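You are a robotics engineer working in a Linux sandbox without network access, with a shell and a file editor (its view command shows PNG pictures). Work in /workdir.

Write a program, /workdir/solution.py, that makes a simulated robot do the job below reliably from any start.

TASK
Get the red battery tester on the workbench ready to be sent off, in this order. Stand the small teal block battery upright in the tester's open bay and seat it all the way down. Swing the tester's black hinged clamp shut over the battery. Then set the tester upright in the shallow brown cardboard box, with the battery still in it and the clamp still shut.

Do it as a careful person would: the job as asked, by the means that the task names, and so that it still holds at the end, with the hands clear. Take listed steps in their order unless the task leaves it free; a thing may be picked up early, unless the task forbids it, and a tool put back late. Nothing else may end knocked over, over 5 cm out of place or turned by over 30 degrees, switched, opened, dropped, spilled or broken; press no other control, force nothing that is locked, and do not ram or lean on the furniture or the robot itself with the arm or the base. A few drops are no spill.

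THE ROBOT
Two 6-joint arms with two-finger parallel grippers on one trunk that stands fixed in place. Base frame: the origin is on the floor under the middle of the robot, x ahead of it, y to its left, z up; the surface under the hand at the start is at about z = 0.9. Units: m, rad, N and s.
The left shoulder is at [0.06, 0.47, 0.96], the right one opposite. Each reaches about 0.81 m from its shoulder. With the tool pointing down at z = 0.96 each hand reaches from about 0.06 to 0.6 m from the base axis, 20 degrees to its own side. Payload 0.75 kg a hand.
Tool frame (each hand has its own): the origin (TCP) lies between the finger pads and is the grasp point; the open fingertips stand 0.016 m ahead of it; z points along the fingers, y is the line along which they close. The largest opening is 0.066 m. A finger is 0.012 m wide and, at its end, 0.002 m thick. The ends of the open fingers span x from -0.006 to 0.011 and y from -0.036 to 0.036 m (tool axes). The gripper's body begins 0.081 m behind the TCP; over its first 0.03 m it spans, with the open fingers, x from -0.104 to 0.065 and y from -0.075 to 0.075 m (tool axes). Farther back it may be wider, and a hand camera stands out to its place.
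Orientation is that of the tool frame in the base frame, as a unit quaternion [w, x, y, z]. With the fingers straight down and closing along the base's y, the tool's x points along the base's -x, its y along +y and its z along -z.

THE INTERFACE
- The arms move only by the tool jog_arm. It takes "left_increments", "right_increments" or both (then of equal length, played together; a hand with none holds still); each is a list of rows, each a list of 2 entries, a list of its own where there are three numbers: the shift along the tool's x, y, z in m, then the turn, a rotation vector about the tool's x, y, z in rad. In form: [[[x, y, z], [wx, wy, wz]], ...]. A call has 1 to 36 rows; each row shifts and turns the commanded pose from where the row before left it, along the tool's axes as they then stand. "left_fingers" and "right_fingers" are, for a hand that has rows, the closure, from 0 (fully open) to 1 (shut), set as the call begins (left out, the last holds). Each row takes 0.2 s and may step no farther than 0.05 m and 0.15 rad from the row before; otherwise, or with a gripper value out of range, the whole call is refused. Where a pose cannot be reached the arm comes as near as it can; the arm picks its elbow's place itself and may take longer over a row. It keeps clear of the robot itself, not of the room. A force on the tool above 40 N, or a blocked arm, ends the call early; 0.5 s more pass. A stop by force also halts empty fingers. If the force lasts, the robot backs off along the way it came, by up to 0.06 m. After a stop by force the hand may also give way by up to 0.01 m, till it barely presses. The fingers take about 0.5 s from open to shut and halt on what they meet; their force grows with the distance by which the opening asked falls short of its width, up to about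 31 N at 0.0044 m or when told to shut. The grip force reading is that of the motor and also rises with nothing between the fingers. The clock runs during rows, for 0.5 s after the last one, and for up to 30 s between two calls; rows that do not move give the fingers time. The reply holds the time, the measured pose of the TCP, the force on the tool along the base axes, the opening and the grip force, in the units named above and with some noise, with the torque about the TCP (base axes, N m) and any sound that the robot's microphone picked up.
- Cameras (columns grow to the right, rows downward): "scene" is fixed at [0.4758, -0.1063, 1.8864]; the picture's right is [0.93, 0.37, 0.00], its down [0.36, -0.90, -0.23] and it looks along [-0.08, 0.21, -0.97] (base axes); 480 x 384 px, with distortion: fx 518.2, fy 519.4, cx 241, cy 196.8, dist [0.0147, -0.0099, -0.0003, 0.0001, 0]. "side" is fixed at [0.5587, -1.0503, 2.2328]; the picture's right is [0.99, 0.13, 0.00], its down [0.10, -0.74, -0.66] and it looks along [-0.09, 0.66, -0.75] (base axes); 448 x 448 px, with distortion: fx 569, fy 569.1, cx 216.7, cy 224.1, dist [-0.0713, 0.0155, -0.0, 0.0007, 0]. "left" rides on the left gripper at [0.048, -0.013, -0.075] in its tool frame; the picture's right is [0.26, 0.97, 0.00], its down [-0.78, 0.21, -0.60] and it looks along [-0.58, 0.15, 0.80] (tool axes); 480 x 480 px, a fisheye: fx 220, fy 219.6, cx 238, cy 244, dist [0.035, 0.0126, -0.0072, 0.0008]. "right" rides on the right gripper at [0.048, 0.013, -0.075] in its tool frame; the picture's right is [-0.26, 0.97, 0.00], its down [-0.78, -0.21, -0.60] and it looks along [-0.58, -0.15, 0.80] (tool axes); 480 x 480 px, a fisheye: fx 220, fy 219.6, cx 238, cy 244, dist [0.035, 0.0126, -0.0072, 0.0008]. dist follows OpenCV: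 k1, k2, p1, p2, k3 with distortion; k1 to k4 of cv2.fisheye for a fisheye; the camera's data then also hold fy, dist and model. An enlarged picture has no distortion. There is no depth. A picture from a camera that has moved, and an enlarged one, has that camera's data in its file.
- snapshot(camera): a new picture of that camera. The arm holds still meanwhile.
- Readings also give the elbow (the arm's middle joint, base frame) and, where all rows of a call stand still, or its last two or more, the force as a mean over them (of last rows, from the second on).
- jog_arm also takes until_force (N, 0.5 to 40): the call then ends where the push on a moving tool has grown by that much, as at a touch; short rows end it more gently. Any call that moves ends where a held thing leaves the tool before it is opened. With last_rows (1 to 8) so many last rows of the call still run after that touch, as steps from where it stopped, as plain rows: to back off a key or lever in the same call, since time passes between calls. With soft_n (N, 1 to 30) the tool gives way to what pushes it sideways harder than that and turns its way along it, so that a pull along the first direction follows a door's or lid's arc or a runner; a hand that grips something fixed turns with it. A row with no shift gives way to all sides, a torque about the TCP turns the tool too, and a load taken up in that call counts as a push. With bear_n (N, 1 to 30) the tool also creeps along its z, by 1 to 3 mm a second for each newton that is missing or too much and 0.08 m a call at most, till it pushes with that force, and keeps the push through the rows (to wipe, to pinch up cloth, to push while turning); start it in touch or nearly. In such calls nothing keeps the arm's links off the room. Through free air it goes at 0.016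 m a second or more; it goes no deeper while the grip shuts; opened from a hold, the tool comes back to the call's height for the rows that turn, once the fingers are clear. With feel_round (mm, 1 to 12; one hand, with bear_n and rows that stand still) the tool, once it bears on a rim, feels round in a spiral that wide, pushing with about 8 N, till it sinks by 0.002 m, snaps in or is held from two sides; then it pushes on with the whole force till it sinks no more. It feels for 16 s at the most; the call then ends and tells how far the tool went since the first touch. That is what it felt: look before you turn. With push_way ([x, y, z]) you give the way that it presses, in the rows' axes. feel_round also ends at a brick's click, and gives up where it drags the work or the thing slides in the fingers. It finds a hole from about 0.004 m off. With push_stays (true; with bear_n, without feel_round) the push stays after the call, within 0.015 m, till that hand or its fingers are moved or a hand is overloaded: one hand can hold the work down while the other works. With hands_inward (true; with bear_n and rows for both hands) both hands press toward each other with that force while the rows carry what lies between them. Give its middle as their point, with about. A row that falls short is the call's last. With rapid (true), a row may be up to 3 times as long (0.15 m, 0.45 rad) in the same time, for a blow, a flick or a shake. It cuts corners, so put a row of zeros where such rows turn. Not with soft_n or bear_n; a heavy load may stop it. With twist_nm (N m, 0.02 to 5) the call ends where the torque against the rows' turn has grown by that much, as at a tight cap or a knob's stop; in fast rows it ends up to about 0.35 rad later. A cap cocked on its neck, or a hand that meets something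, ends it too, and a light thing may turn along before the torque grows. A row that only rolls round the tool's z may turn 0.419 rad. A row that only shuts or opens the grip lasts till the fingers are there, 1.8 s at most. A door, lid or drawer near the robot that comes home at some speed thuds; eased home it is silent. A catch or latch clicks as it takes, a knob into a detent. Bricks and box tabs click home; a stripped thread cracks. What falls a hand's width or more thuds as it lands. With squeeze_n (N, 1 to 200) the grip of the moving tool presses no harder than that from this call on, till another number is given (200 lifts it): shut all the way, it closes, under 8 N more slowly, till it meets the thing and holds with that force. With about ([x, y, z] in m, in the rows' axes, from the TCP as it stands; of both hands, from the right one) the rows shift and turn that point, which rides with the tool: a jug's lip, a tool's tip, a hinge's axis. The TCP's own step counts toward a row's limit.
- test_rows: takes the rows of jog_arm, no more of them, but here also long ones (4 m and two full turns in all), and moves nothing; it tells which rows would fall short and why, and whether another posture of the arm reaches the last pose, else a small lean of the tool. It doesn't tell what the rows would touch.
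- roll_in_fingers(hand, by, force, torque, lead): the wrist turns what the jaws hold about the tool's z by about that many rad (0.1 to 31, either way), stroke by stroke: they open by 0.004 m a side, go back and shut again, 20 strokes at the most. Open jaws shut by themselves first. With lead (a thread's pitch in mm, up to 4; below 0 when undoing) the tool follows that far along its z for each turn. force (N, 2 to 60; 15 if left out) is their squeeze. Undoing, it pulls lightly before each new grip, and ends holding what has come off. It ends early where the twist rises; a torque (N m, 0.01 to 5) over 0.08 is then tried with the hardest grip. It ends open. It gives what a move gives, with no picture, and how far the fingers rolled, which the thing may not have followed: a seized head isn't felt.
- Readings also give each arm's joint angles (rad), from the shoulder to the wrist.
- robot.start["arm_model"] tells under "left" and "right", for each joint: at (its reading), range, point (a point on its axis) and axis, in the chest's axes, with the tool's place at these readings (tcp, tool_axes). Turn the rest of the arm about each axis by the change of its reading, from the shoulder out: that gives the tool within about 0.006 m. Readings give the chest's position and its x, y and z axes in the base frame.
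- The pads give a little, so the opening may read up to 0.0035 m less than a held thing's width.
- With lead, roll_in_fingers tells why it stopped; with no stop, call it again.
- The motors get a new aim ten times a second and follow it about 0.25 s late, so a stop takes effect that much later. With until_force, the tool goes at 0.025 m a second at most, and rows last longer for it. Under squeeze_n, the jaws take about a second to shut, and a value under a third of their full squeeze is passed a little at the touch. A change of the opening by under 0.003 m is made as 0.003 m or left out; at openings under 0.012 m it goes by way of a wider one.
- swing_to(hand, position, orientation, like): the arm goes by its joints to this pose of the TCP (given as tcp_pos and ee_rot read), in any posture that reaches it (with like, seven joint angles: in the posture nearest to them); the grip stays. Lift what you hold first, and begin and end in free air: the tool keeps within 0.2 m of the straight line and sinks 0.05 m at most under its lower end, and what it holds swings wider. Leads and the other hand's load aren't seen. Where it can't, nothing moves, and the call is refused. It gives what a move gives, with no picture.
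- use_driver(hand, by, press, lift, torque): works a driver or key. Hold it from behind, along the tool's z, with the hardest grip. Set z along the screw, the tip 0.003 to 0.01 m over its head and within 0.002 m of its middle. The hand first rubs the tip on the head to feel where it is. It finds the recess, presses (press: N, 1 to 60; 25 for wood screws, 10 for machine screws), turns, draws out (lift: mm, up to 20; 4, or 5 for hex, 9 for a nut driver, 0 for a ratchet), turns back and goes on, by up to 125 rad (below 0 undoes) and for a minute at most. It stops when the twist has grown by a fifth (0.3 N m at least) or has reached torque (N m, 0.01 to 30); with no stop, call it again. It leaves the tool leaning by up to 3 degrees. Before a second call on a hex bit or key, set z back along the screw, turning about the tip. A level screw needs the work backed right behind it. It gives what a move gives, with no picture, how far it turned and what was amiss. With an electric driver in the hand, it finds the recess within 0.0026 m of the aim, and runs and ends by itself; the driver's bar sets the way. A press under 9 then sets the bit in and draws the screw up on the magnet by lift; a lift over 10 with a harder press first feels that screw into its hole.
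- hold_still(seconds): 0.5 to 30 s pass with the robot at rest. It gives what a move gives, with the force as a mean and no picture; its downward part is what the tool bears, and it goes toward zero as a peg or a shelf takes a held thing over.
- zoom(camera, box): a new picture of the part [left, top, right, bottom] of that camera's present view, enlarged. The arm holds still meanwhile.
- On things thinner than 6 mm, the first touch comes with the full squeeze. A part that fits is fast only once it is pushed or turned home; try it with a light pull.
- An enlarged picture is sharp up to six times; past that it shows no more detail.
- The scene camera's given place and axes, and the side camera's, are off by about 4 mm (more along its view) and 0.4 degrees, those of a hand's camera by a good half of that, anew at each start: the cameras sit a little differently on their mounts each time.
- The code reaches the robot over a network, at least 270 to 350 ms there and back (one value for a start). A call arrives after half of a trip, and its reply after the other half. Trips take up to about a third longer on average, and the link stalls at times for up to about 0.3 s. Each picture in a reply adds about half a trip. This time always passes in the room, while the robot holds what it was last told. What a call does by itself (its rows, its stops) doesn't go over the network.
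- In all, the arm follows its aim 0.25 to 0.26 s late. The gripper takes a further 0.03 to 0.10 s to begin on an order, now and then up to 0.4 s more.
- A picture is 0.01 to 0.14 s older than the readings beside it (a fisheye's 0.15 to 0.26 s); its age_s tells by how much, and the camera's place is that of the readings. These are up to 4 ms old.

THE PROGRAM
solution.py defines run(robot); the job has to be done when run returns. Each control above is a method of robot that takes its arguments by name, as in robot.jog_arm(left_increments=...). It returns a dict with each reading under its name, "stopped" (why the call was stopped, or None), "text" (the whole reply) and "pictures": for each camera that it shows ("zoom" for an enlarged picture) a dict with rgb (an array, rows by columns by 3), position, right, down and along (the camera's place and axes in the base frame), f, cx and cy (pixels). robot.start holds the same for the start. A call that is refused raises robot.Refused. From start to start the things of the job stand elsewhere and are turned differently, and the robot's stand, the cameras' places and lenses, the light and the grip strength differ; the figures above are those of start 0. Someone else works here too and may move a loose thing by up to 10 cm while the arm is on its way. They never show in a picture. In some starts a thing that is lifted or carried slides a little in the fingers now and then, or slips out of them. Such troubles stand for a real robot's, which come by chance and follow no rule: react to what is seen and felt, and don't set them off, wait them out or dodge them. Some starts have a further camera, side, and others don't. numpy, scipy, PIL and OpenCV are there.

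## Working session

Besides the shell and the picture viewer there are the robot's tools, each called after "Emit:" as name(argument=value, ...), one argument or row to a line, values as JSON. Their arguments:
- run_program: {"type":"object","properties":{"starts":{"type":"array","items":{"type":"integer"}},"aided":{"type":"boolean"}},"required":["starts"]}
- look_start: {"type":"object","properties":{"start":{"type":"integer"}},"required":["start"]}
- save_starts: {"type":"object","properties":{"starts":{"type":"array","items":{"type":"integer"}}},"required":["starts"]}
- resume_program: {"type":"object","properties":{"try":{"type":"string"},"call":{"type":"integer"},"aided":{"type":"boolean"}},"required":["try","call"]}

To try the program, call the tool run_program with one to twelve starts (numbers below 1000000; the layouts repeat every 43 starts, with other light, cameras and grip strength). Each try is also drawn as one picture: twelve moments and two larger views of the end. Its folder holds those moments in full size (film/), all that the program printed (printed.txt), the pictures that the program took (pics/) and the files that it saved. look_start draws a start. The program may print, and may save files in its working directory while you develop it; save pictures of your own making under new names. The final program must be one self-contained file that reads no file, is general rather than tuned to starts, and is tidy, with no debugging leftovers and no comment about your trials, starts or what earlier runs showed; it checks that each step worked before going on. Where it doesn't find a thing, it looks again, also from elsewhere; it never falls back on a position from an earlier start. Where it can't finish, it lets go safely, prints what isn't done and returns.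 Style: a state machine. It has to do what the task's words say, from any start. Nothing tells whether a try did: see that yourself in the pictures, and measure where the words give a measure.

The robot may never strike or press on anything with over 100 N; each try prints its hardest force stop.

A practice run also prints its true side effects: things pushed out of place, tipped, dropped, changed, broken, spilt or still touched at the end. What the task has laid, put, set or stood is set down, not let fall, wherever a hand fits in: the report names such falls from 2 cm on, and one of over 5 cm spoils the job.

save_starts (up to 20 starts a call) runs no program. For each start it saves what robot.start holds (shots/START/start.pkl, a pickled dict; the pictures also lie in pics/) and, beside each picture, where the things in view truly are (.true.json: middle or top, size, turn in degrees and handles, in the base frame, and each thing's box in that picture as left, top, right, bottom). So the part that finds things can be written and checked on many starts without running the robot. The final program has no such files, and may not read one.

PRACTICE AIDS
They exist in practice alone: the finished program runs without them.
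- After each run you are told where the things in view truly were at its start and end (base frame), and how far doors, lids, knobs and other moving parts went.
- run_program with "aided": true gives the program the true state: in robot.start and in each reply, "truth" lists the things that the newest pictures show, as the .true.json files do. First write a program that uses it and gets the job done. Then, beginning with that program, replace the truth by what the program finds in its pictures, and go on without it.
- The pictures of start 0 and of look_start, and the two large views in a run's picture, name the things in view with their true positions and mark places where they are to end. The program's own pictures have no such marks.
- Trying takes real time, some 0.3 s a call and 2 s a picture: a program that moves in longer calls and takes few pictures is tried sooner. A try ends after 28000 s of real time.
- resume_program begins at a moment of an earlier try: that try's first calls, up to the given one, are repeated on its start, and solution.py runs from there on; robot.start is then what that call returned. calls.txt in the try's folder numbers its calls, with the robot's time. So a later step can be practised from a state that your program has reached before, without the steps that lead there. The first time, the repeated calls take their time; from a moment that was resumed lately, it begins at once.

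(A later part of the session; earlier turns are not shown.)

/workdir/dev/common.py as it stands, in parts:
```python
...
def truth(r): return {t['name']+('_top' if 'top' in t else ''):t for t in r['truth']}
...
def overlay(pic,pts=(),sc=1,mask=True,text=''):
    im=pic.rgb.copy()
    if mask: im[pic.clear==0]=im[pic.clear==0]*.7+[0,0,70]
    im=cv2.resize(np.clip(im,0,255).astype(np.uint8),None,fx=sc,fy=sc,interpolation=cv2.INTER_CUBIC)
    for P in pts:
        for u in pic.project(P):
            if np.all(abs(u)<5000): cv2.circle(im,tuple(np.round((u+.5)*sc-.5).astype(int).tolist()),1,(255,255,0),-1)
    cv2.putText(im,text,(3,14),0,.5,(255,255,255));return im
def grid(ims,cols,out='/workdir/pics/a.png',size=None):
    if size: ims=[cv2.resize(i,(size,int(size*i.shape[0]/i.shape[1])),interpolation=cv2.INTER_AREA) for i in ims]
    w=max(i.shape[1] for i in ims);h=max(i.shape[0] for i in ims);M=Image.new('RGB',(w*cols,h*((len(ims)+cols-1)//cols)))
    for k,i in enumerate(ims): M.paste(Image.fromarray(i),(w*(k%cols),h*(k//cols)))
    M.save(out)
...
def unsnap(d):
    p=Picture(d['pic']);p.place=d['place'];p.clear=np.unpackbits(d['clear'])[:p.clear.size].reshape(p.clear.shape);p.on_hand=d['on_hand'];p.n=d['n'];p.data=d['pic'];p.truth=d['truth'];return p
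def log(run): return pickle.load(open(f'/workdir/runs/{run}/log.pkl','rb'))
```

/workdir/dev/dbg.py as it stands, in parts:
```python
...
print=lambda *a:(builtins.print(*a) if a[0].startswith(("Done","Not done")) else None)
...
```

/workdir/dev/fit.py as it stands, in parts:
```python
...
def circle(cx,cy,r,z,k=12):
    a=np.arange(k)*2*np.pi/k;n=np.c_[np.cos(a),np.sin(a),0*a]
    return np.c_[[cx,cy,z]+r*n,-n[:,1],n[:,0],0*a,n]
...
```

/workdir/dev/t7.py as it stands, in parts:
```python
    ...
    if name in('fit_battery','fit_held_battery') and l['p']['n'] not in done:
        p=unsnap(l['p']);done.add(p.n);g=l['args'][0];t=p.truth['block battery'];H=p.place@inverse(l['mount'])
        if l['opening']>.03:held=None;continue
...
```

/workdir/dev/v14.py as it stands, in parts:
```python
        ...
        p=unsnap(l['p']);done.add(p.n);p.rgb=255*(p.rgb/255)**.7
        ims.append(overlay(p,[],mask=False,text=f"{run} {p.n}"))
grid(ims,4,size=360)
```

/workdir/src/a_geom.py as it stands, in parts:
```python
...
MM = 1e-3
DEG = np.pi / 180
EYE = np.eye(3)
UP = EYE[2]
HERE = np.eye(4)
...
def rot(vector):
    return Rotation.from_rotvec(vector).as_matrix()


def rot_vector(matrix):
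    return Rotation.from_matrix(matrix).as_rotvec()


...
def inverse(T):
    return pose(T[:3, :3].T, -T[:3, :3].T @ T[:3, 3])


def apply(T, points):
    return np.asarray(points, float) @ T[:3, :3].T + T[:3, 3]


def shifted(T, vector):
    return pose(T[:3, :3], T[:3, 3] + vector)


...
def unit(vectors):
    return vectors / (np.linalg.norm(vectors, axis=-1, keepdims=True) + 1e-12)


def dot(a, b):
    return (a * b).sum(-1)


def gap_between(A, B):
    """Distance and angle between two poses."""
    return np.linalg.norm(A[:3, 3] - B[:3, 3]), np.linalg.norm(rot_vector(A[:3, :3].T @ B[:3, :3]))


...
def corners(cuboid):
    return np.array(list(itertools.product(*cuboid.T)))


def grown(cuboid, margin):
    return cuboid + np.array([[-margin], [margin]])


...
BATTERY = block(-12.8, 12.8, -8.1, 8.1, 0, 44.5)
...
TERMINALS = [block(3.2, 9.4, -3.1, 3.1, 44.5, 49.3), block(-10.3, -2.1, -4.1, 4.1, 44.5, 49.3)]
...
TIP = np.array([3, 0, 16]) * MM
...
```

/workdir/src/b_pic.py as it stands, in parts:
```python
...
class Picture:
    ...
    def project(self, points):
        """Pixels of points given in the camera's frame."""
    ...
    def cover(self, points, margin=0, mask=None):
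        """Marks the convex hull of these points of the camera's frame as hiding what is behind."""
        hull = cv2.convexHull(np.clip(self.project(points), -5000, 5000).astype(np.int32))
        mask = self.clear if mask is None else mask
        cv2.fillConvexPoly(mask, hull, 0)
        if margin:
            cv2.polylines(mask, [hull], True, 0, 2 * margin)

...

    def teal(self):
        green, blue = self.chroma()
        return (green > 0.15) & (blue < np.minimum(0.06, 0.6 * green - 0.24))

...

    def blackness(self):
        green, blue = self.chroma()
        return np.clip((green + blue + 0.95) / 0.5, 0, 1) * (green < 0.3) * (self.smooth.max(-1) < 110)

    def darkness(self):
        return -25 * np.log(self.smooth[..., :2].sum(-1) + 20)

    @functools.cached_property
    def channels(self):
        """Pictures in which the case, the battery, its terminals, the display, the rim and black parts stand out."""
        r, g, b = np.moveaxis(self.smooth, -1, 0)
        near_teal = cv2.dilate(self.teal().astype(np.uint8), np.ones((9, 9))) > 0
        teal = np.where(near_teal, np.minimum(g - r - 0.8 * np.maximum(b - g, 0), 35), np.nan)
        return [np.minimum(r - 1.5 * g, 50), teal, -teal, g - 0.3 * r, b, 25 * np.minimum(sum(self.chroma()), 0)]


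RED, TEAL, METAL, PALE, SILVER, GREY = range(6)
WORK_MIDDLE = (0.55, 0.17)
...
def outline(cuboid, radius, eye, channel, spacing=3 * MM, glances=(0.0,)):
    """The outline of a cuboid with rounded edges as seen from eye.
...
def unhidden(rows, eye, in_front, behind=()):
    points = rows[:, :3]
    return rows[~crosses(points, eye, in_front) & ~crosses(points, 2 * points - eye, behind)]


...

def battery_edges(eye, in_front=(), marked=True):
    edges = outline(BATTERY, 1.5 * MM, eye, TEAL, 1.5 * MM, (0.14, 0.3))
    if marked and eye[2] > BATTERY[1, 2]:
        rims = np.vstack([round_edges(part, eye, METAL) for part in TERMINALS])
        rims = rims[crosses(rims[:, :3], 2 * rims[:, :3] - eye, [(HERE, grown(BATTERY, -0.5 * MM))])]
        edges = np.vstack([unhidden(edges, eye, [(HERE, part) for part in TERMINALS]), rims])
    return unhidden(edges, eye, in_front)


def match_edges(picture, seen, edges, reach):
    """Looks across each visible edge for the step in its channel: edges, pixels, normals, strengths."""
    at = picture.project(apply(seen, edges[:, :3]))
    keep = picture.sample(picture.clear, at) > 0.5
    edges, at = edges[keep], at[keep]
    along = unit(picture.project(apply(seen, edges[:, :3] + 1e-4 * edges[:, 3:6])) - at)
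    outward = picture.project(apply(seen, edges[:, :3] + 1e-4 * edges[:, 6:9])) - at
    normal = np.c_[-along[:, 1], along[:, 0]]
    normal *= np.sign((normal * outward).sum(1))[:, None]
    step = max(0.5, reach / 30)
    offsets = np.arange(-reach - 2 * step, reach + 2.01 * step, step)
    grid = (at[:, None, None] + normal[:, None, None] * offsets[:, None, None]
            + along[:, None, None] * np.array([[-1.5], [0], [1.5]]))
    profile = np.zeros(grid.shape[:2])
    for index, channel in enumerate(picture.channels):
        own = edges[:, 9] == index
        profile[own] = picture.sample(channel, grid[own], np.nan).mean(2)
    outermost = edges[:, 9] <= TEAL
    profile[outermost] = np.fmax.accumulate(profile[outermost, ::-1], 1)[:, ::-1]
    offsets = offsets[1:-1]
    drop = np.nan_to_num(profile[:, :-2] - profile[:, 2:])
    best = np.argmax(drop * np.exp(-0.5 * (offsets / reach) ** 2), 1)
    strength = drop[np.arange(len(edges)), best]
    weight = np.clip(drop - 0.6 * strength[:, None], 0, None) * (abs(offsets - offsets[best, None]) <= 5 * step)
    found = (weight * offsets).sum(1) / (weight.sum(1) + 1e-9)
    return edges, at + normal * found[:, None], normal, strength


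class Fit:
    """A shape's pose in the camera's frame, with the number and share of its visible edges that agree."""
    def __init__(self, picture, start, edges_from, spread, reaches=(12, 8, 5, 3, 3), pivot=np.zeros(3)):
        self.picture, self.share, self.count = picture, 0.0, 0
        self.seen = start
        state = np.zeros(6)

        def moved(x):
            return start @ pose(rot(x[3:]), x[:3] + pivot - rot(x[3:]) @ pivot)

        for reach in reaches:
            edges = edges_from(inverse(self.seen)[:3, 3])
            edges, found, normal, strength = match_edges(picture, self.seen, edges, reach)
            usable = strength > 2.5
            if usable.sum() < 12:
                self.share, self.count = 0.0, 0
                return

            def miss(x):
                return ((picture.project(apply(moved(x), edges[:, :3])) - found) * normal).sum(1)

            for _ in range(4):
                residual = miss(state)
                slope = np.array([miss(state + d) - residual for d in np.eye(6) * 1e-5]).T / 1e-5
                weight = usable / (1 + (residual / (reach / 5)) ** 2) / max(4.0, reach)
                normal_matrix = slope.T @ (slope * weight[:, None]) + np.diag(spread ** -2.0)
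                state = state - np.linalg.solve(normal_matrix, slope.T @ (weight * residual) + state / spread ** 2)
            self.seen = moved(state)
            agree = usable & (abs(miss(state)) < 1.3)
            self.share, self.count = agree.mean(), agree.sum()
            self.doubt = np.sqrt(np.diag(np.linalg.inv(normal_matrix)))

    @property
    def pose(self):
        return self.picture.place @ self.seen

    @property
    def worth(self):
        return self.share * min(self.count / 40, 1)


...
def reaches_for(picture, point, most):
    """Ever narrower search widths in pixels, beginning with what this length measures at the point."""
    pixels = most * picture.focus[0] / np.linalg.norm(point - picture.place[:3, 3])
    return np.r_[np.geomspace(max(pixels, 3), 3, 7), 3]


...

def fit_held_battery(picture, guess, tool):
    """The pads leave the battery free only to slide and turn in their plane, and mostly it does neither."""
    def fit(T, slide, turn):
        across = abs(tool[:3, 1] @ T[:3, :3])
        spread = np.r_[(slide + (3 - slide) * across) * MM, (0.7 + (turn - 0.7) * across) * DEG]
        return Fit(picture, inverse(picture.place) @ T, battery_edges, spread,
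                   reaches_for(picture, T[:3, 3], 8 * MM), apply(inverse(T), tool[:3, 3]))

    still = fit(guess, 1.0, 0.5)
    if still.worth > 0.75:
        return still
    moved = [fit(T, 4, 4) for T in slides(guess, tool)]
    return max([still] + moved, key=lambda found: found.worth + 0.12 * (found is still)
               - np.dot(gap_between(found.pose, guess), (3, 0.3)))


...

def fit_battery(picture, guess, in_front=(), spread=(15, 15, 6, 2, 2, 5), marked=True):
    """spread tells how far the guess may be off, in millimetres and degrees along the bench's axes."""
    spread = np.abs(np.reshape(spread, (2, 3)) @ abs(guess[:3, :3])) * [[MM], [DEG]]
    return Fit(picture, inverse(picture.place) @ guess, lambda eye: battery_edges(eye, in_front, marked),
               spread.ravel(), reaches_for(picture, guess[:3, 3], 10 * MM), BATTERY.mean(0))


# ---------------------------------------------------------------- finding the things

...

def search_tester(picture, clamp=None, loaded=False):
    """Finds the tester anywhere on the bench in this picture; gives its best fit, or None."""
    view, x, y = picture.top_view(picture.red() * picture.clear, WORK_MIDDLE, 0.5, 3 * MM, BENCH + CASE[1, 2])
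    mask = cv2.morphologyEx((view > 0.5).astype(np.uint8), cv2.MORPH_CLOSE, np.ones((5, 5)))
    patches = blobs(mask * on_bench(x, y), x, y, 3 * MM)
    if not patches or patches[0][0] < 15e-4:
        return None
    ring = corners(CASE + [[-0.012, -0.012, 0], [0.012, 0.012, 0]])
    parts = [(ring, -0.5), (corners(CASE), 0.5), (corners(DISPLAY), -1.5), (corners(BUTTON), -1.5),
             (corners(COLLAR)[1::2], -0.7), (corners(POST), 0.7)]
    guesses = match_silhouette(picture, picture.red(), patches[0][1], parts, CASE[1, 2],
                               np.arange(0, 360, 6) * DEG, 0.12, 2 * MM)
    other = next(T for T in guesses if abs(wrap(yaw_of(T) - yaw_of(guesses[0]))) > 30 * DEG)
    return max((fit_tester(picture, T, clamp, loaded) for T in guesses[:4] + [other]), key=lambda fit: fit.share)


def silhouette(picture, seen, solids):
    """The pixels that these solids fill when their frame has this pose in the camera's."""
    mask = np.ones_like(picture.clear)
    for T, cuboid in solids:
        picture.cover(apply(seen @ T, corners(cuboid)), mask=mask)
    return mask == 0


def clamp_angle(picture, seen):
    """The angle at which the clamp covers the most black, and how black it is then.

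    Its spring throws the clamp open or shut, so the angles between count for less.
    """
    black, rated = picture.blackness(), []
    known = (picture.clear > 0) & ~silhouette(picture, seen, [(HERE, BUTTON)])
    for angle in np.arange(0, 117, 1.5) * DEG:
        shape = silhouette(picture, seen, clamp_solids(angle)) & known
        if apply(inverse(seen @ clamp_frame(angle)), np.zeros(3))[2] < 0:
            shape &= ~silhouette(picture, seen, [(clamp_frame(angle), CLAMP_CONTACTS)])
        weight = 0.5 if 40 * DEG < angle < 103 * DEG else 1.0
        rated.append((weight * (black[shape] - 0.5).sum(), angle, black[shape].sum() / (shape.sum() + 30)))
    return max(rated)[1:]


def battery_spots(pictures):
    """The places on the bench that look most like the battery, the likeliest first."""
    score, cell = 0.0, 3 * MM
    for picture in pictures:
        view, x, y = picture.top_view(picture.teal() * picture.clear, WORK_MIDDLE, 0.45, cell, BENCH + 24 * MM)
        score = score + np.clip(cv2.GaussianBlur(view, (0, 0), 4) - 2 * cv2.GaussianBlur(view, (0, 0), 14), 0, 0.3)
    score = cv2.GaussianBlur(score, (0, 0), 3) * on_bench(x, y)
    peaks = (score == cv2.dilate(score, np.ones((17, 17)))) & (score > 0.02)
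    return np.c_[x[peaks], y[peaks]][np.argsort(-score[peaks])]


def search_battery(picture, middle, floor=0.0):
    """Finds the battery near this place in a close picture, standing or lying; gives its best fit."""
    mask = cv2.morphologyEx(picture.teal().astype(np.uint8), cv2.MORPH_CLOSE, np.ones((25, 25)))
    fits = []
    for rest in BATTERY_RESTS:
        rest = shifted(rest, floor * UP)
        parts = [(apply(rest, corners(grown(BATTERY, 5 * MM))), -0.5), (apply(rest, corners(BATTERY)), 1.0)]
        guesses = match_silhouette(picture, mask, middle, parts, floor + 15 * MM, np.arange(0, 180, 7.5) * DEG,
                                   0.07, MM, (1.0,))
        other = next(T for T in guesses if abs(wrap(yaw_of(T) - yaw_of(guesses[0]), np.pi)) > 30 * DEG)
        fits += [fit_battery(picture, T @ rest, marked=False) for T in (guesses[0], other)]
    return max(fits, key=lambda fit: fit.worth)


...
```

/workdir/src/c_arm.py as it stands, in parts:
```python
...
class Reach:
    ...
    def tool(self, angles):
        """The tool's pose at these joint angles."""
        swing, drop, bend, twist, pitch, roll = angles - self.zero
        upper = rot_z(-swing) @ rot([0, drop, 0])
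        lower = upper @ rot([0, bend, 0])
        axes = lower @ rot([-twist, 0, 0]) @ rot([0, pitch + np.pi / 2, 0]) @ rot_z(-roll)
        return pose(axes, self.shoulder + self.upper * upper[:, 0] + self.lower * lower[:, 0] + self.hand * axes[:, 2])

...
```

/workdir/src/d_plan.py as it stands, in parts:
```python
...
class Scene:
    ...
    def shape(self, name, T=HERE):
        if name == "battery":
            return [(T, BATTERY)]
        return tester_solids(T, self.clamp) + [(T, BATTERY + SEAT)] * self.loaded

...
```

View /workdir/pics/a.png

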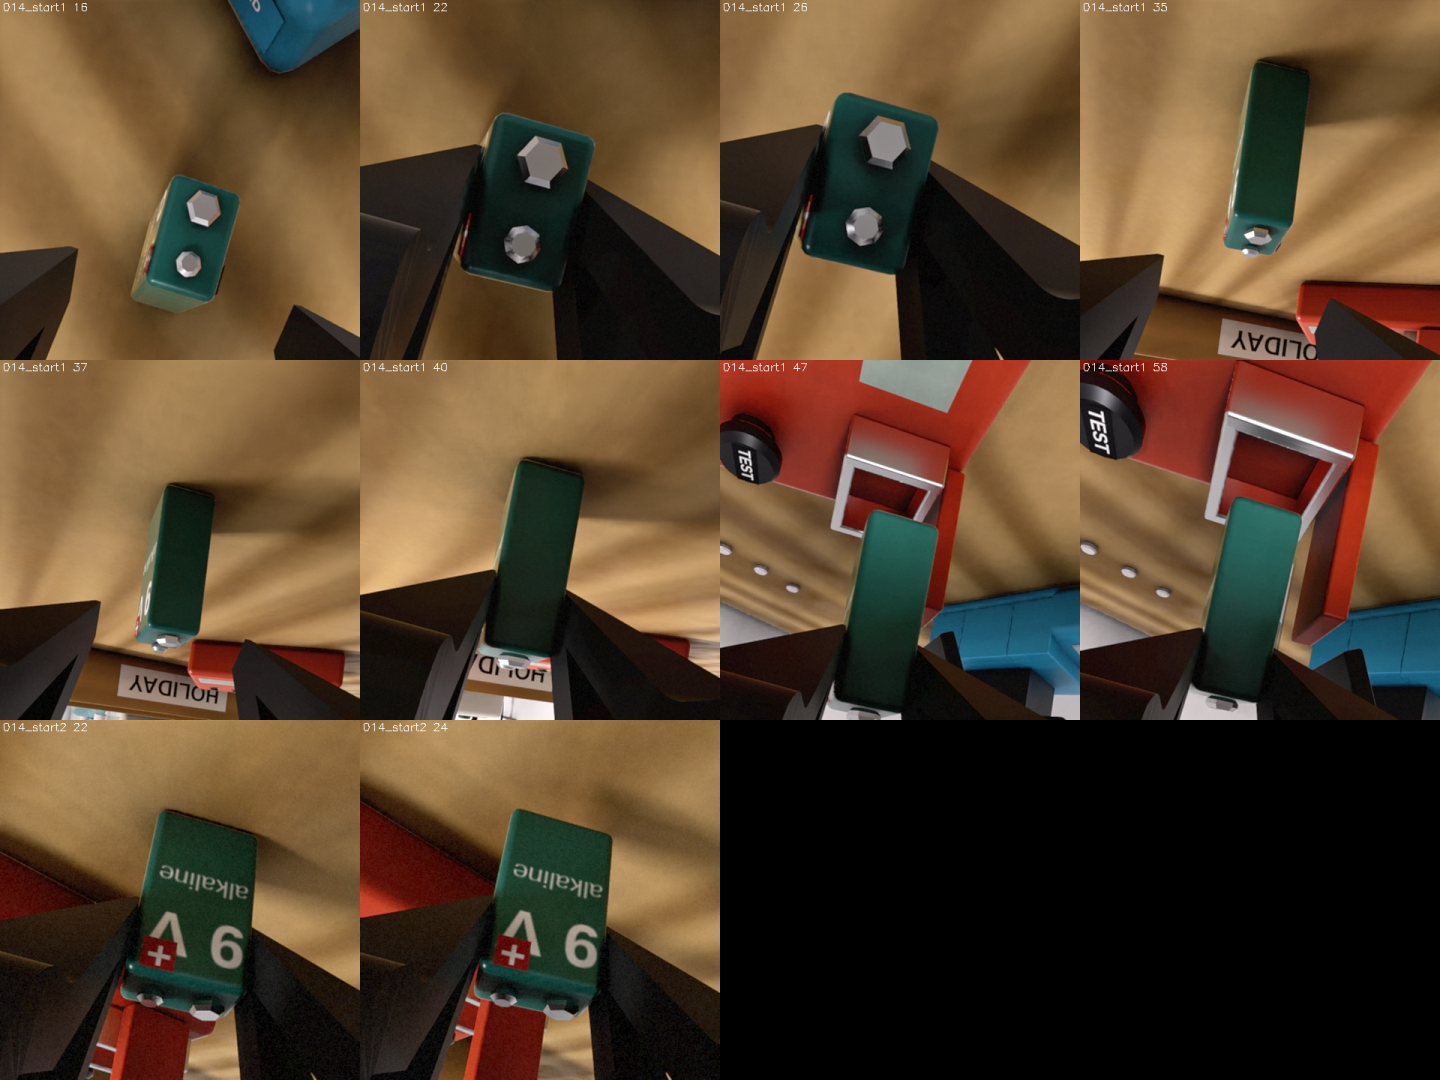

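```bash
cd /workdir/dev && cat > t9.py <<'E'
from common import *
import re
# held battery tracking from the nominal grip; overlay
def draw(p,f,text):
    q=unsnap(dict(pic=p.data,place=p.place,clear=np.packbits(p.clear),on_hand=True,n=0,truth=0));q.rgb=255*(q.rgb/255)**.7
    im=overlay(q,[],text=text)
    e,found,normal,st=match_edges(p,f.seen,battery_edges(inverse(f.seen)[:3,3]),3)
    at=p.project(apply(f.seen,e[:,:3]));ok=(st>2.5)&(abs(dot(at-found,normal))<1.3)
    for u,k in zip(at,ok):cv2.circle(im,tuple(np.round(u).astype(int).tolist()),2,(255,255,0) if k else (255,0,255),-1)
    return im
ims=[]
for a in sys.argv[1:]:
  run,_,ns=a.partition(':');ns=[int(x) for x in ns.split(',') if x];done=set();held=None;o=run
  txt=open(f'/workdir/runs/{run}/dbg.txt').read()
  for name,l in log(run):
    if name in('fit_battery','fit_held_battery') and l['p']['n'] not in done:
        p=unsnap(l['p']);done.add(p.n);t=p.truth['block battery'];H=p.place@inverse(l['mount'])
        if l['opening']>.03:continue
        head=txt[:txt.find(f'#{p.n} ')];m=list(re.finditer(r' take battery (\S+)',head))[-1]
        if held is None or m.start()!=last:
            last=m.start();o+=f"\n  {m.group(1)}"
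            held=inverse(H)@l['args'][0];ax=held[1,:3]*(abs(held[1,:3])>.7);held=pose(rot(np.cross(held[:3,:3]@unit(ax),EYE[1])))@held;held[1,3]=0;h0=held
        f=fit_held_battery(p,H@held,H);held=inverse(H)@f.pose
        d=apply(inverse(held),TIP)-apply(inverse(h0),TIP)
        o+=f" #{p.n} {f.share:.2f}/{f.count} d{np.round(d*1e3).astype(int)} r{rot_vector(held[:3,:3]@h0[:3,:3].T)[1]/DEG:.0f}/{t['tilt']};"
        if p.n in ns:ims.append(draw(p,f,f"{run} {p.n}"))
  print(o)
if ims:grid(ims,4,size=400)
E
python3 t9.py 014_start1:22,40,47,58 014_start2:22,43,49,61 014_start4 013_start5 013_start6 012_start3 013_start0 013_start1 013_start2 013_start4
```

```text
014_start1
  h-0t-30 #22 0.36/15 d[-1  0  0] r0/0; #24 0.40/17 d[-1  0 -1] r0/0; #26 0.43/18 d[-1  0 -1] r0/16;
  h-0t45 #40 0.67/36 d[0 1 0] r0/2; #42 0.81/43 d[0 0 0] r0/2; #47 0.73/41 d[1 0 0] r0/3; #50 0.86/51 d[-2  0  3] r10/6; #55 0.83/53 d[-1  0  4] r10/7; #58 0.81/52 d[-1  0  5] r10/8;
014_start2
  h90t30 #22 0.71/44 d[ 0 -1  1] r-0/0; #24 0.81/50 d[0 0 1] r-0/1; #28 0.78/54 d[ 0 -1  7] r0/1;
  h-0t30 #43 0.75/48 d[ 0  0 -2] r4/1; #45 0.75/48 d[ 0  0 -2] r4/1; #49 0.75/48 d[ 0  0 -2] r4/5; #52 0.76/48 d[ 0  0 -2] r4/5; #56 0.70/45 d[ 0  0 -2] r4/4; #61 0.77/49 d[ 0  0 -2] r4/5; #65 0.73/47 d[ 0  0 -2] r4/5; #69 0.77/50 d[ 0  0 -2] r4/5; #73 0.74/49 d[ 0  0 -2] r4/5; #79 0.77/49 d[ 0  0 -2] r4/3;
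  h-0t30 #106 0.64/46 d[ 1  0 -1] r0/1; #108 0.78/51 d[ 0  0 -2] r5/1; #112 0.79/52 d[ 0  0 -2] r5/3; #115 0.79/52 d[ 0  0 -2] r5/2; #119 0.79/52 d[ 0  0 -2] r5/2; #122 0.79/52 d[ 0  0 -2] r5/3; #125 0.75/53 d[0 0 0] r5/2; #130 0.74/53 d[0 0 0] r5/3;
014_start4
  h180t45 #21 0.69/40 d[-1 -1 -3] r0/2; #23 0.59/34 d[-2 -1 -3] r0/3;
013_start5
  h90t-0 #33 0.42/32 d[ 0 -2  2] r3/0; #35 0.55/31 d[-2  3 12] r-12/7; #39 0.52/29 d[-2  4 13] r-12/9; #41 0.67/41 d[-2  3 16] r-13/10; #45 0.43/26 d[-2  4 16] r-13/10; #46 0.43/26 d[-2  4 16] r-13/10; #47 0.43/26 d[-3  4 16] r-13/10;
  h-0t30 #71 0.70/46 d[ 3  2 -4] r0/1; #73 0.69/46 d[ 4  2 -5] r0/1; #78 0.78/51 d[ 4  2 -4] r0/5; #80 0.77/50 d[ 4  2 -4] r0/4; #84 0.75/49 d[ 4  2 -4] r0/2; #87 0.74/49 d[ 4  2 -4] r0/4; #90 0.80/52 d[ 4  2 -4] r0/2;
013_start6
  h90t15 #20 0.66/40 d[ 0  1 -2] r0/0; #22 0.80/49 d[ 1  1 -2] r-0/0; #27 0.71/46 d[ 0  2 -1] r-0/0; #29 0.75/50 d[ 0 -1  3] r-0/1; #31 0.75/51 d[0 0 3] r-0/1;
012_start3
  h90t20 #20 0.48/29 d[-1  0  0] r0/0; #22 0.61/38 d[-2  1 -1] r0/0; #26 0.85/53 d[-2  1 -1] r0/0; #28 0.89/54 d[-2  1 -2] r4/1; #32 0.87/52 d[-2  1 -3] r4/1; #34 0.85/51 d[-2  1 -3] r4/1;
013_start0
013_start1
013_start2
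  h90t30 #20 0.83/52 d[ 0  1 -1] r-0/0; #22 0.84/53 d[ 0  1 -1] r-0/1; #26 0.76/48 d[ 0  1 -1] r-0/0;
  h-0t30 #41 0.74/50 d[ 3  0 -4] r3/0; #43 0.75/51 d[ 3  0 -4] r3/1; #46 0.68/46 d[ 3  1 -3] r3/0; #48 0.68/44 d[ 3  1 -4] r3/2; #52 0.68/44 d[ 3  1 -4] r3/4; #54 0.68/44 d[ 3  1 -4] r3/3; #56 0.68/44 d[ 3  1 -3] r3/3;
013_start4
```

View /workdir/pics/a.png

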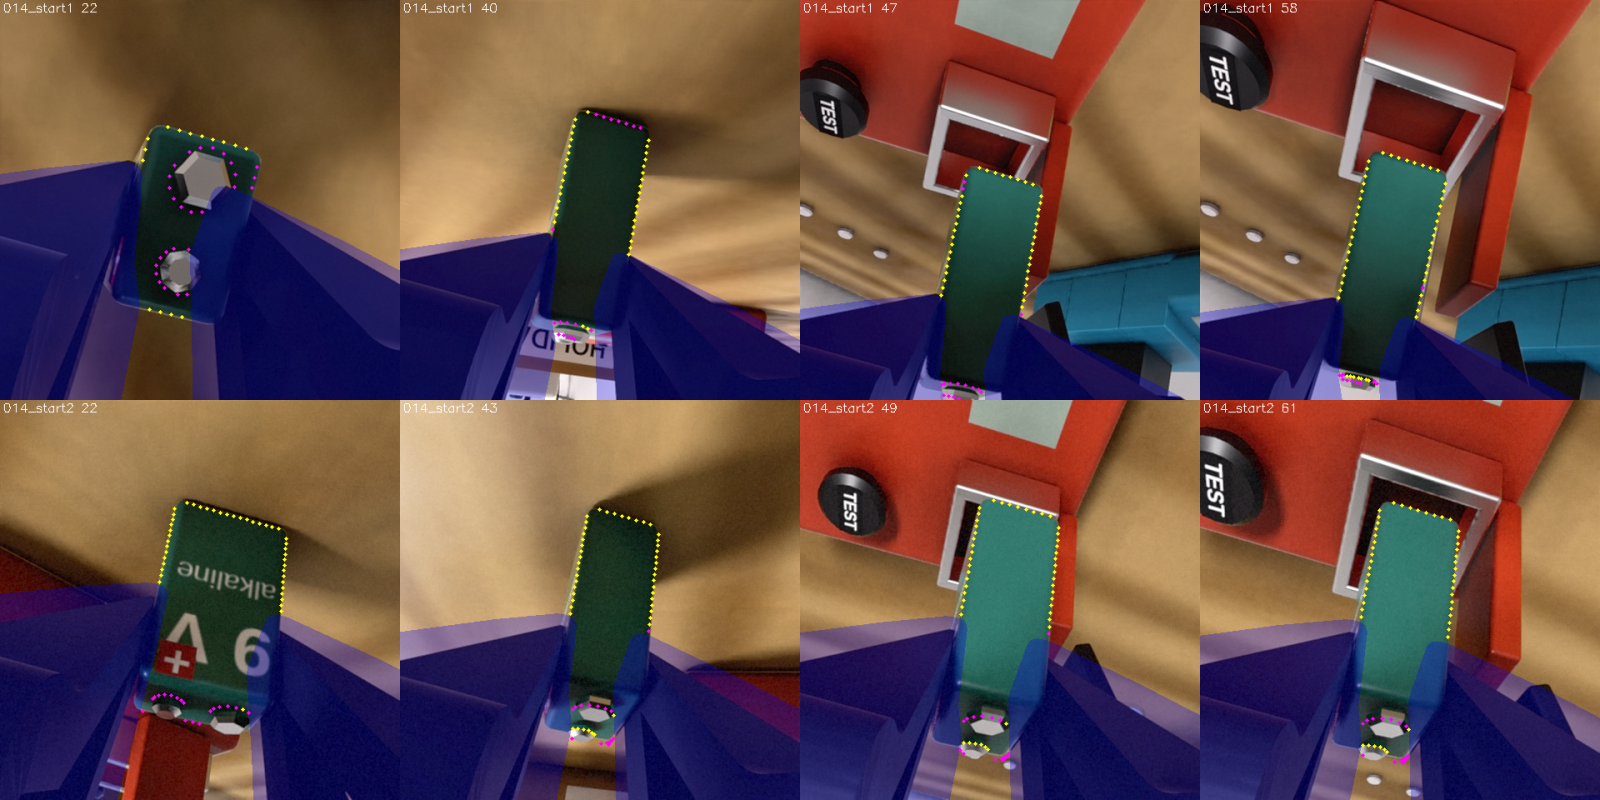

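```bash
cd /workdir && python3 - <<'E'
import re
p='src/b_pic.py';s=open(p).read()
a=s.index('def battery_edges');b=s.index('def match_edges')
s=s[:a]+'''def battery_edges(eye, in_front=()):
    terminals = [(HERE, grown(part, 0.5 * MM)) for part in TERMINALS]
    return unhidden(outline(BATTERY, 1.5 * MM, eye, TEAL, 1.5 * MM, (0.14, 0.3)), eye, [*in_front, *terminals])


'''+s[b:]
s=s.replace('''    """The pads leave the battery free only to slide and turn in their plane, and mostly it does neither."""
''','''    """The pads leave the battery free only to slide and turn in their plane, and mostly it does neither."""
    picture.clear[:] = 1

''')
s=s.replace(', spread=(15, 15, 6, 2, 2, 5), marked=True):',', spread=(15, 15, 6, 2, 2, 5)):').replace('battery_edges(eye, in_front, marked)','battery_edges(eye, in_front)').replace('fit_battery(picture, T @ rest, marked=False)','fit_battery(picture, T @ rest)')
s=s.replace('RED, TEAL, METAL, PALE, SILVER, GREY = range(6)','RED, TEAL, PALE, SILVER, GREY = range(5)').replace('teal, -teal, g','teal, g').replace('the battery, its terminals, the display','the battery, the display')
open(p,'w').write(s)
E
cd dev; python3 t9.py 014_start1:22,40,47,58 014_start2:22,43 014_start4 013_start5:33,41 013_start6 012_start3 013_start2
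```

```text
014_start1
  h-0t-30 #22 0.48/22 d[-1  0  0] r0/0; #24 0.46/21 d[-1  0 -1] r0/0; #26 0.52/24 d[-1  0 -1] r0/16;
  h-0t45 #40 0.47/36 d[0 1 0] r0/2; #42 0.53/41 d[0 0 0] r0/2; #47 0.56/43 d[1 0 0] r0/3; #50 0.53/41 d[2 0 2] r0/6; #55 0.52/40 d[3 0 3] r1/7; #58 0.45/35 d[2 0 4] r1/8;
014_start2
  h90t30 #22 0.63/53 d[ 0 -1  0] r-0/0; #24 0.69/58 d[0 0 1] r-0/1; #28 0.73/61 d[ 0 -1  7] r0/1;
  h-0t30 #43 0.68/65 d[0 0 0] r-0/1; #45 0.67/64 d[-1  0  0] r-0/1; #49 0.48/46 d[0 0 0] r-0/5; #52 0.51/48 d[0 0 0] r-0/5; #56 0.61/58 d[ 0  0 -1] r-0/4; #61 0.63/60 d[ 0  0 -1] r-1/5; #65 0.74/70 d[ 0  0 -1] r-1/5; #69 0.74/70 d[ 0  0 -1] r-1/5; #73 0.73/69 d[ 0  1 -1] r-1/5; #79 0.63/60 d[0 0 0] r-1/3;
  h-0t30 #106 0.71/67 d[1 0 0] r0/1; #108 0.65/62 d[0 0 0] r-0/1; #112 0.51/48 d[0 0 0] r-0/3; #115 0.65/62 d[ 0  0 -1] r-0/2; #119 0.71/67 d[0 0 0] r-0/2; #122 0.68/65 d[0 0 0] r-0/3; #125 0.62/59 d[1 0 1] r-0/2; #130 0.64/61 d[1 0 1] r-0/3;
014_start4
  h180t45 #21 0.60/46 d[-3 -2 -3] r-6/2; #23 0.58/45 d[-4 -2 -5] r-5/3;
013_start5
  h90t-0 #33 0.83/43 d[-1 -6  6] r-13/0; #35 0.65/30 d[-1  1 13] r-23/7; #39 0.76/35 d[-2  3 14] r-23/9; #41 0.67/31 d[-1  3 14] r-23/10; #45 0.72/33 d[-1  3 16] r-24/10; #46 0.72/33 d[-1  3 16] r-24/10; #47 0.74/34 d[-1  3 16] r-24/10;
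  h-0t30 #71 0.58/55 d[ 4  2 -4] r-1/1; #73 0.55/52 d[ 4  2 -4] r-1/1; #78 0.85/81 d[ 4  2 -4] r-1/5; #80 0.83/79 d[ 4  2 -3] r-1/4; #84 0.87/83 d[ 4  2 -3] r-1/2; #87 0.88/84 d[ 4  2 -3] r-1/4; #90 0.88/84 d[ 3  2 -3] r-1/2;
013_start6
  h90t15 #20 0.60/51 d[ 1  1 -2] r0/0; #22 0.66/56 d[ 1  1 -2] r0/0; #27 0.79/67 d[ 1 -1  6] r-2/0; #29 0.60/51 d[ 1 -1  6] r-2/1; #31 0.65/55 d[ 1 -1  6] r-2/1;
012_start3
  h90t20 #20 0.51/43 d[-2  0 -1] r0/0; #22 0.69/59 d[-2  1 -1] r0/0; #26 0.83/71 d[-2  1 -1] r0/0; #28 0.80/69 d[-2  1 -1] r0/1; #32 0.79/67 d[-2  1 -1] r0/1; #34 0.82/70 d[-2  2 -1] r0/1;
013_start2
  h90t30 #20 0.68/57 d[ 0  1 -1] r-0/0; #22 0.68/57 d[ 0  1 -1] r-0/1; #26 0.68/57 d[ 0  1 -1] r0/0;
  h-0t30 #41 0.67/64 d[ 3  0 -2] r1/0; #43 0.63/60 d[ 3  0 -2] r1/1; #46 0.79/75 d[ 3  1 -2] r1/0; #48 0.79/75 d[ 3  1 -2] r1/2; #52 0.77/73 d[ 2  1 -2] r1/4; #54 0.78/74 d[ 2  1 -2] r1/3; #56 0.78/74 d[ 2  1 -2] r1/3;
```

View /workdir/pics/a.png

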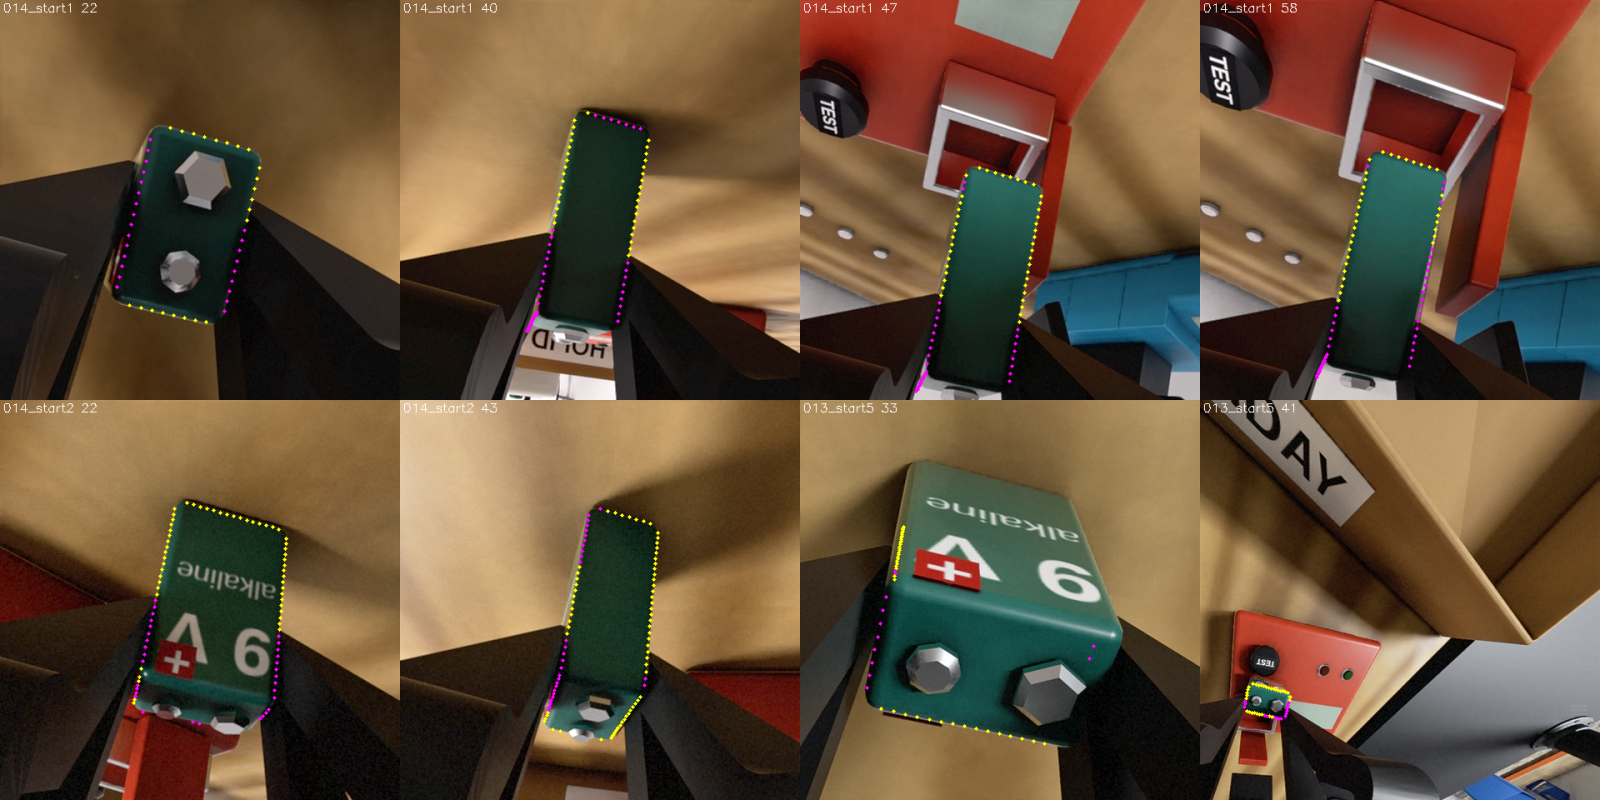

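```bash
cd /workdir && python3 - <<'E'
p='src/b_pic.py';s=open(p).read()
a=s.index('def fit_held_battery');b=s.index('# ---------------------------------------------------------------- finding the things')
s=s[:a]+'''def silhouette(picture, seen, solids):
    """The pixels that these solids fill when their frame has this pose in the camera's."""
    mask = np.ones_like(picture.clear)
    for T, cuboid in solids:
        picture.cover(apply(seen @ T, corners(cuboid)), mask=mask)
    return mask == 0


def battery_fit(picture, guess, spread, pivot):
    """Fits the battery's edges; the fit's worth is how well the picture's teal then fills its shape."""
    fit = Fit(picture, inverse(picture.place) @ guess, battery_edges, spread,
              reaches_for(picture, guess[:3, 3], 9 * MM), pivot)
    eye, facing = inverse(fit.seen)[:3, 3], []
    for axis, side in itertools.product(range(3), (0, 1)):
        face = grown(BATTERY, -MM)
        face[:, axis] = BATTERY[side, axis]
        if (unit(eye - corners(face))[:, axis] * (2 * side - 1)).min() > 0.3:
            facing.append((HERE, face))
    front, whole, near = (silhouette(picture, fit.seen, solids) & (picture.clear > 0)
                          for solids in (facing, [(HERE, BATTERY)], [(HERE, grown(BATTERY, 15 * MM))]))
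    printed = silhouette(picture, fit.seen, [(HERE, grown(BATTERY, -2 * MM))])
    size = int(11 * MM * picture.focus[0] / np.linalg.norm(eye - BATTERY.mean(0))) | 1
    teal = picture.teal | (cv2.morphologyEx(picture.teal.astype(np.uint8), cv2.MORPH_CLOSE, np.ones((size, size))) > 0)
    fit.worth = (teal & whole).sum() / (((teal & near) | front).sum() + 50)
    return fit


def fit_battery(picture, guess, spread=(15, 15, 6, 2, 2, 5)):
    """spread tells how far the guess may be off, in millimetres and degrees along the bench's axes."""
    spread = np.abs(np.reshape(spread, (2, 3)) @ abs(guess[:3, :3])) * [[MM], [DEG]]
    return battery_fit(picture, guess, spread.ravel(), BATTERY.mean(0))


def slides(T, tool):
    """Poses that a held thing may have come to by sliding down and turning between the pads."""
    return [shifted(tool @ pose(rot([0, turn * DEG, 0])) @ inverse(tool) @ T, -drop * MM * UP)
            for drop in (0, 6, 12) for turn in (0, -12, 12)]


def fit_held_battery(picture, guess, tool):
    """The pads leave the battery free only to slide and turn in their plane, and mostly it does neither."""
    def fit(T, slide, turn):
        across = abs(tool[:3, 1] @ T[:3, :3])
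        spread = np.r_[(slide + (3 - slide) * across) * MM, (0.7 + (turn - 0.7) * across) * DEG]
        return battery_fit(picture, T, spread, apply(inverse(T), tool[:3, 3]))

    picture.clear[:] = 1
    still = fit(guess, 1.0, 0.5)
    if still.worth > 0.965:
        return still
    return max([still] + [fit(T, 4, 2) for T in slides(guess, tool)],
               key=lambda found: found.worth - np.dot(gap_between(found.pose, guess), (2, 0.12)))


'''+s[b:]
a=s.index('def silhouette',s.index('def search_tester'));b=s.index('def clamp_angle')
s=s[:a]+s[b:]
s=s.replace('''            self.share, self.count = agree.mean(), agree.sum()
            self.doubt = np.sqrt(np.diag(np.linalg.inv(normal_matrix)))
''','''            self.share, self.count = agree.mean(), agree.sum()
        self.worth = self.share * min(self.count / 40, 1)
''').replace('''
    @property
    def worth(self):
        return self.share * min(self.count / 40, 1)
''','').replace('self.picture, self.share, self.count = picture, 0.0, 0','self.picture, self.share, self.count, self.worth = picture, 0.0, 0, 0.0')
s=s.replace('''    def teal(self):''','''    @functools.cached_property
    def teal(self):''').replace('.teal()','.teal')
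s=s.replace('''def battery_edges(eye, in_front=()):
    terminals = [(HERE, grown(part, 0.5 * MM)) for part in TERMINALS]
    return unhidden(outline(BATTERY, 1.5 * MM, eye, TEAL, 1.5 * MM, (0.14, 0.3)), eye, [*in_front, *terminals])''','''def battery_edges(eye):
    terminals = [(HERE, grown(part, 0.5 * MM)) for part in TERMINALS]
    return unhidden(outline(BATTERY, 1.5 * MM, eye, TEAL, 1.5 * MM, (0.14, 0.3)), eye, terminals)''')
s=s.replace("    printed = silhouette(picture, fit.seen, [(HERE, grown(BATTERY, -2 * MM))])\n","")
open(p,'w').write(s)
p='src/e_job.py';s=open(p).read();s=s.replace('.teal()','.teal');open(p,'w').write(s)
E
cd dev; sed -i 's/{f.share:.2f}\/{f.count}/{f.worth:.2f}/; s/    im=overlay(q,\[\],text=text)/    q.rgb[p.teal]+=[0,0,90];im=overlay(q,[],text=text)/' t9.py;  python3 t9.py 014_start1:22,40,47,58 014_start2:22,43 014_start4 013_start5:33,41 013_start6 012_start3 013_start2
```

```text
014_start1
  h-0t-30 #22 1.00 d[-1  0  0] r0/0; #24 1.00 d[-1  0 -1] r0/0; #26 1.00 d[-1  0 -1] r0/16;
  h-0t45 #40 0.97 d[0 1 0] r0/2; #42 0.98 d[0 0 0] r0/2; #47 0.94 d[1 0 0] r0/3; #50 0.97 d[2 0 2] r0/6; #55 0.96 d[3 0 3] r1/7; #58 0.97 d[2 0 4] r1/8;
014_start2
  h90t30 #22 0.81 d[ 0 -1  1] r-1/0; #24 0.84 d[ 0 -1  1] r-0/1; #28 0.90 d[ 0 -1  7] r-0/1;
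  h-0t30 #43 0.93 d[0 0 0] r-1/1; #45 0.86 d[0 0 0] r-1/1; #49 0.75 d[0 0 0] r-2/5; #52 0.85 d[1 0 0] r-3/5; #56 0.87 d[ 1  0 -1] r-3/4; #61 0.87 d[1 0 0] r-3/5; #65 0.85 d[ 1  0 -1] r-3/5; #69 0.87 d[ 1  0 -1] r-3/5; #73 0.83 d[1 0 0] r-3/5; #79 0.91 d[1 0 0] r-3/3;
  h-0t30 #106 0.90 d[1 0 0] r0/1; #108 0.92 d[0 0 0] r-1/1; #112 0.86 d[1 0 0] r-2/3; #115 0.84 d[-1  0 -2] r9/2; #119 0.81 d[-1  0  1] r8/2; #122 0.77 d[-1  0  9] r8/3; #125 0.83 d[-1  0  6] r7/2; #130 0.77 d[-1  0  5] r7/3;
014_start4
  h180t45 #21 0.98 d[ 0 -1 -2] r-0/2; #23 0.98 d[ 0 -1 -2] r-0/3;
013_start5
  h90t-0 #33 0.87 d[-1  1 -1] r-0/0; #35 0.97 d[-1  3 15] r-0/7; #39 0.97 d[ 0  1 22] r-1/9; #41 0.87 d[-1  0 21] r-1/10; #45 0.97 d[-1  2 20] r-0/10; #46 0.93 d[-1  2 20] r-0/10; #47 0.97 d[-1  2 20] r-0/10;
  h-0t30 #71 0.90 d[0 1 0] r-0/1; #73 0.89 d[ 1  1 -1] r-0/1; #78 0.89 d[ 1  1 -1] r-0/5; #80 0.90 d[ 2  2 -1] r0/4; #84 0.86 d[ 2  1 -1] r0/2; #87 0.91 d[0 1 1] r-0/4; #90 0.91 d[0 1 0] r-0/2;
013_start6
  h90t15 #20 0.70 d[ 0  1 -2] r-0/0; #22 0.64 d[ 0  1 -2] r-0/0; #27 0.68 d[ 1 -1  4] r0/0; #29 0.68 d[ 1 -3  1] r11/1; #31 0.74 d[ 1 -6  5] r10/1;
012_start3
  h90t20 #20 0.92 d[-2  1 -1] r-0/0; #22 0.93 d[-2  1 -1] r-1/0; #26 0.93 d[-2  0  1] r-0/0; #28 0.92 d[-2  0  1] r-0/1; #32 0.88 d[-2  0  0] r-0/1; #34 0.87 d[-2  1  0] r-0/1;
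013_start2
  h90t30 #20 0.82 d[ 0  1 -1] r-1/0; #22 0.80 d[ 0  1 -1] r-1/1; #26 0.85 d[ 0  1 -1] r-0/0;
  h-0t30 #41 0.92 d[ 1  0 -1] r0/0; #43 0.93 d[ 1  0 -1] r-0/1; #46 0.85 d[ 1  0 -2] r11/0; #48 0.87 d[ 0  0 -2] r11/2; #52 0.89 d[ 0  0 -3] r10/4; #54 0.83 d[ 0  0 -3] r10/3; #56 0.92 d[ 0  0 -3] r10/3;
```

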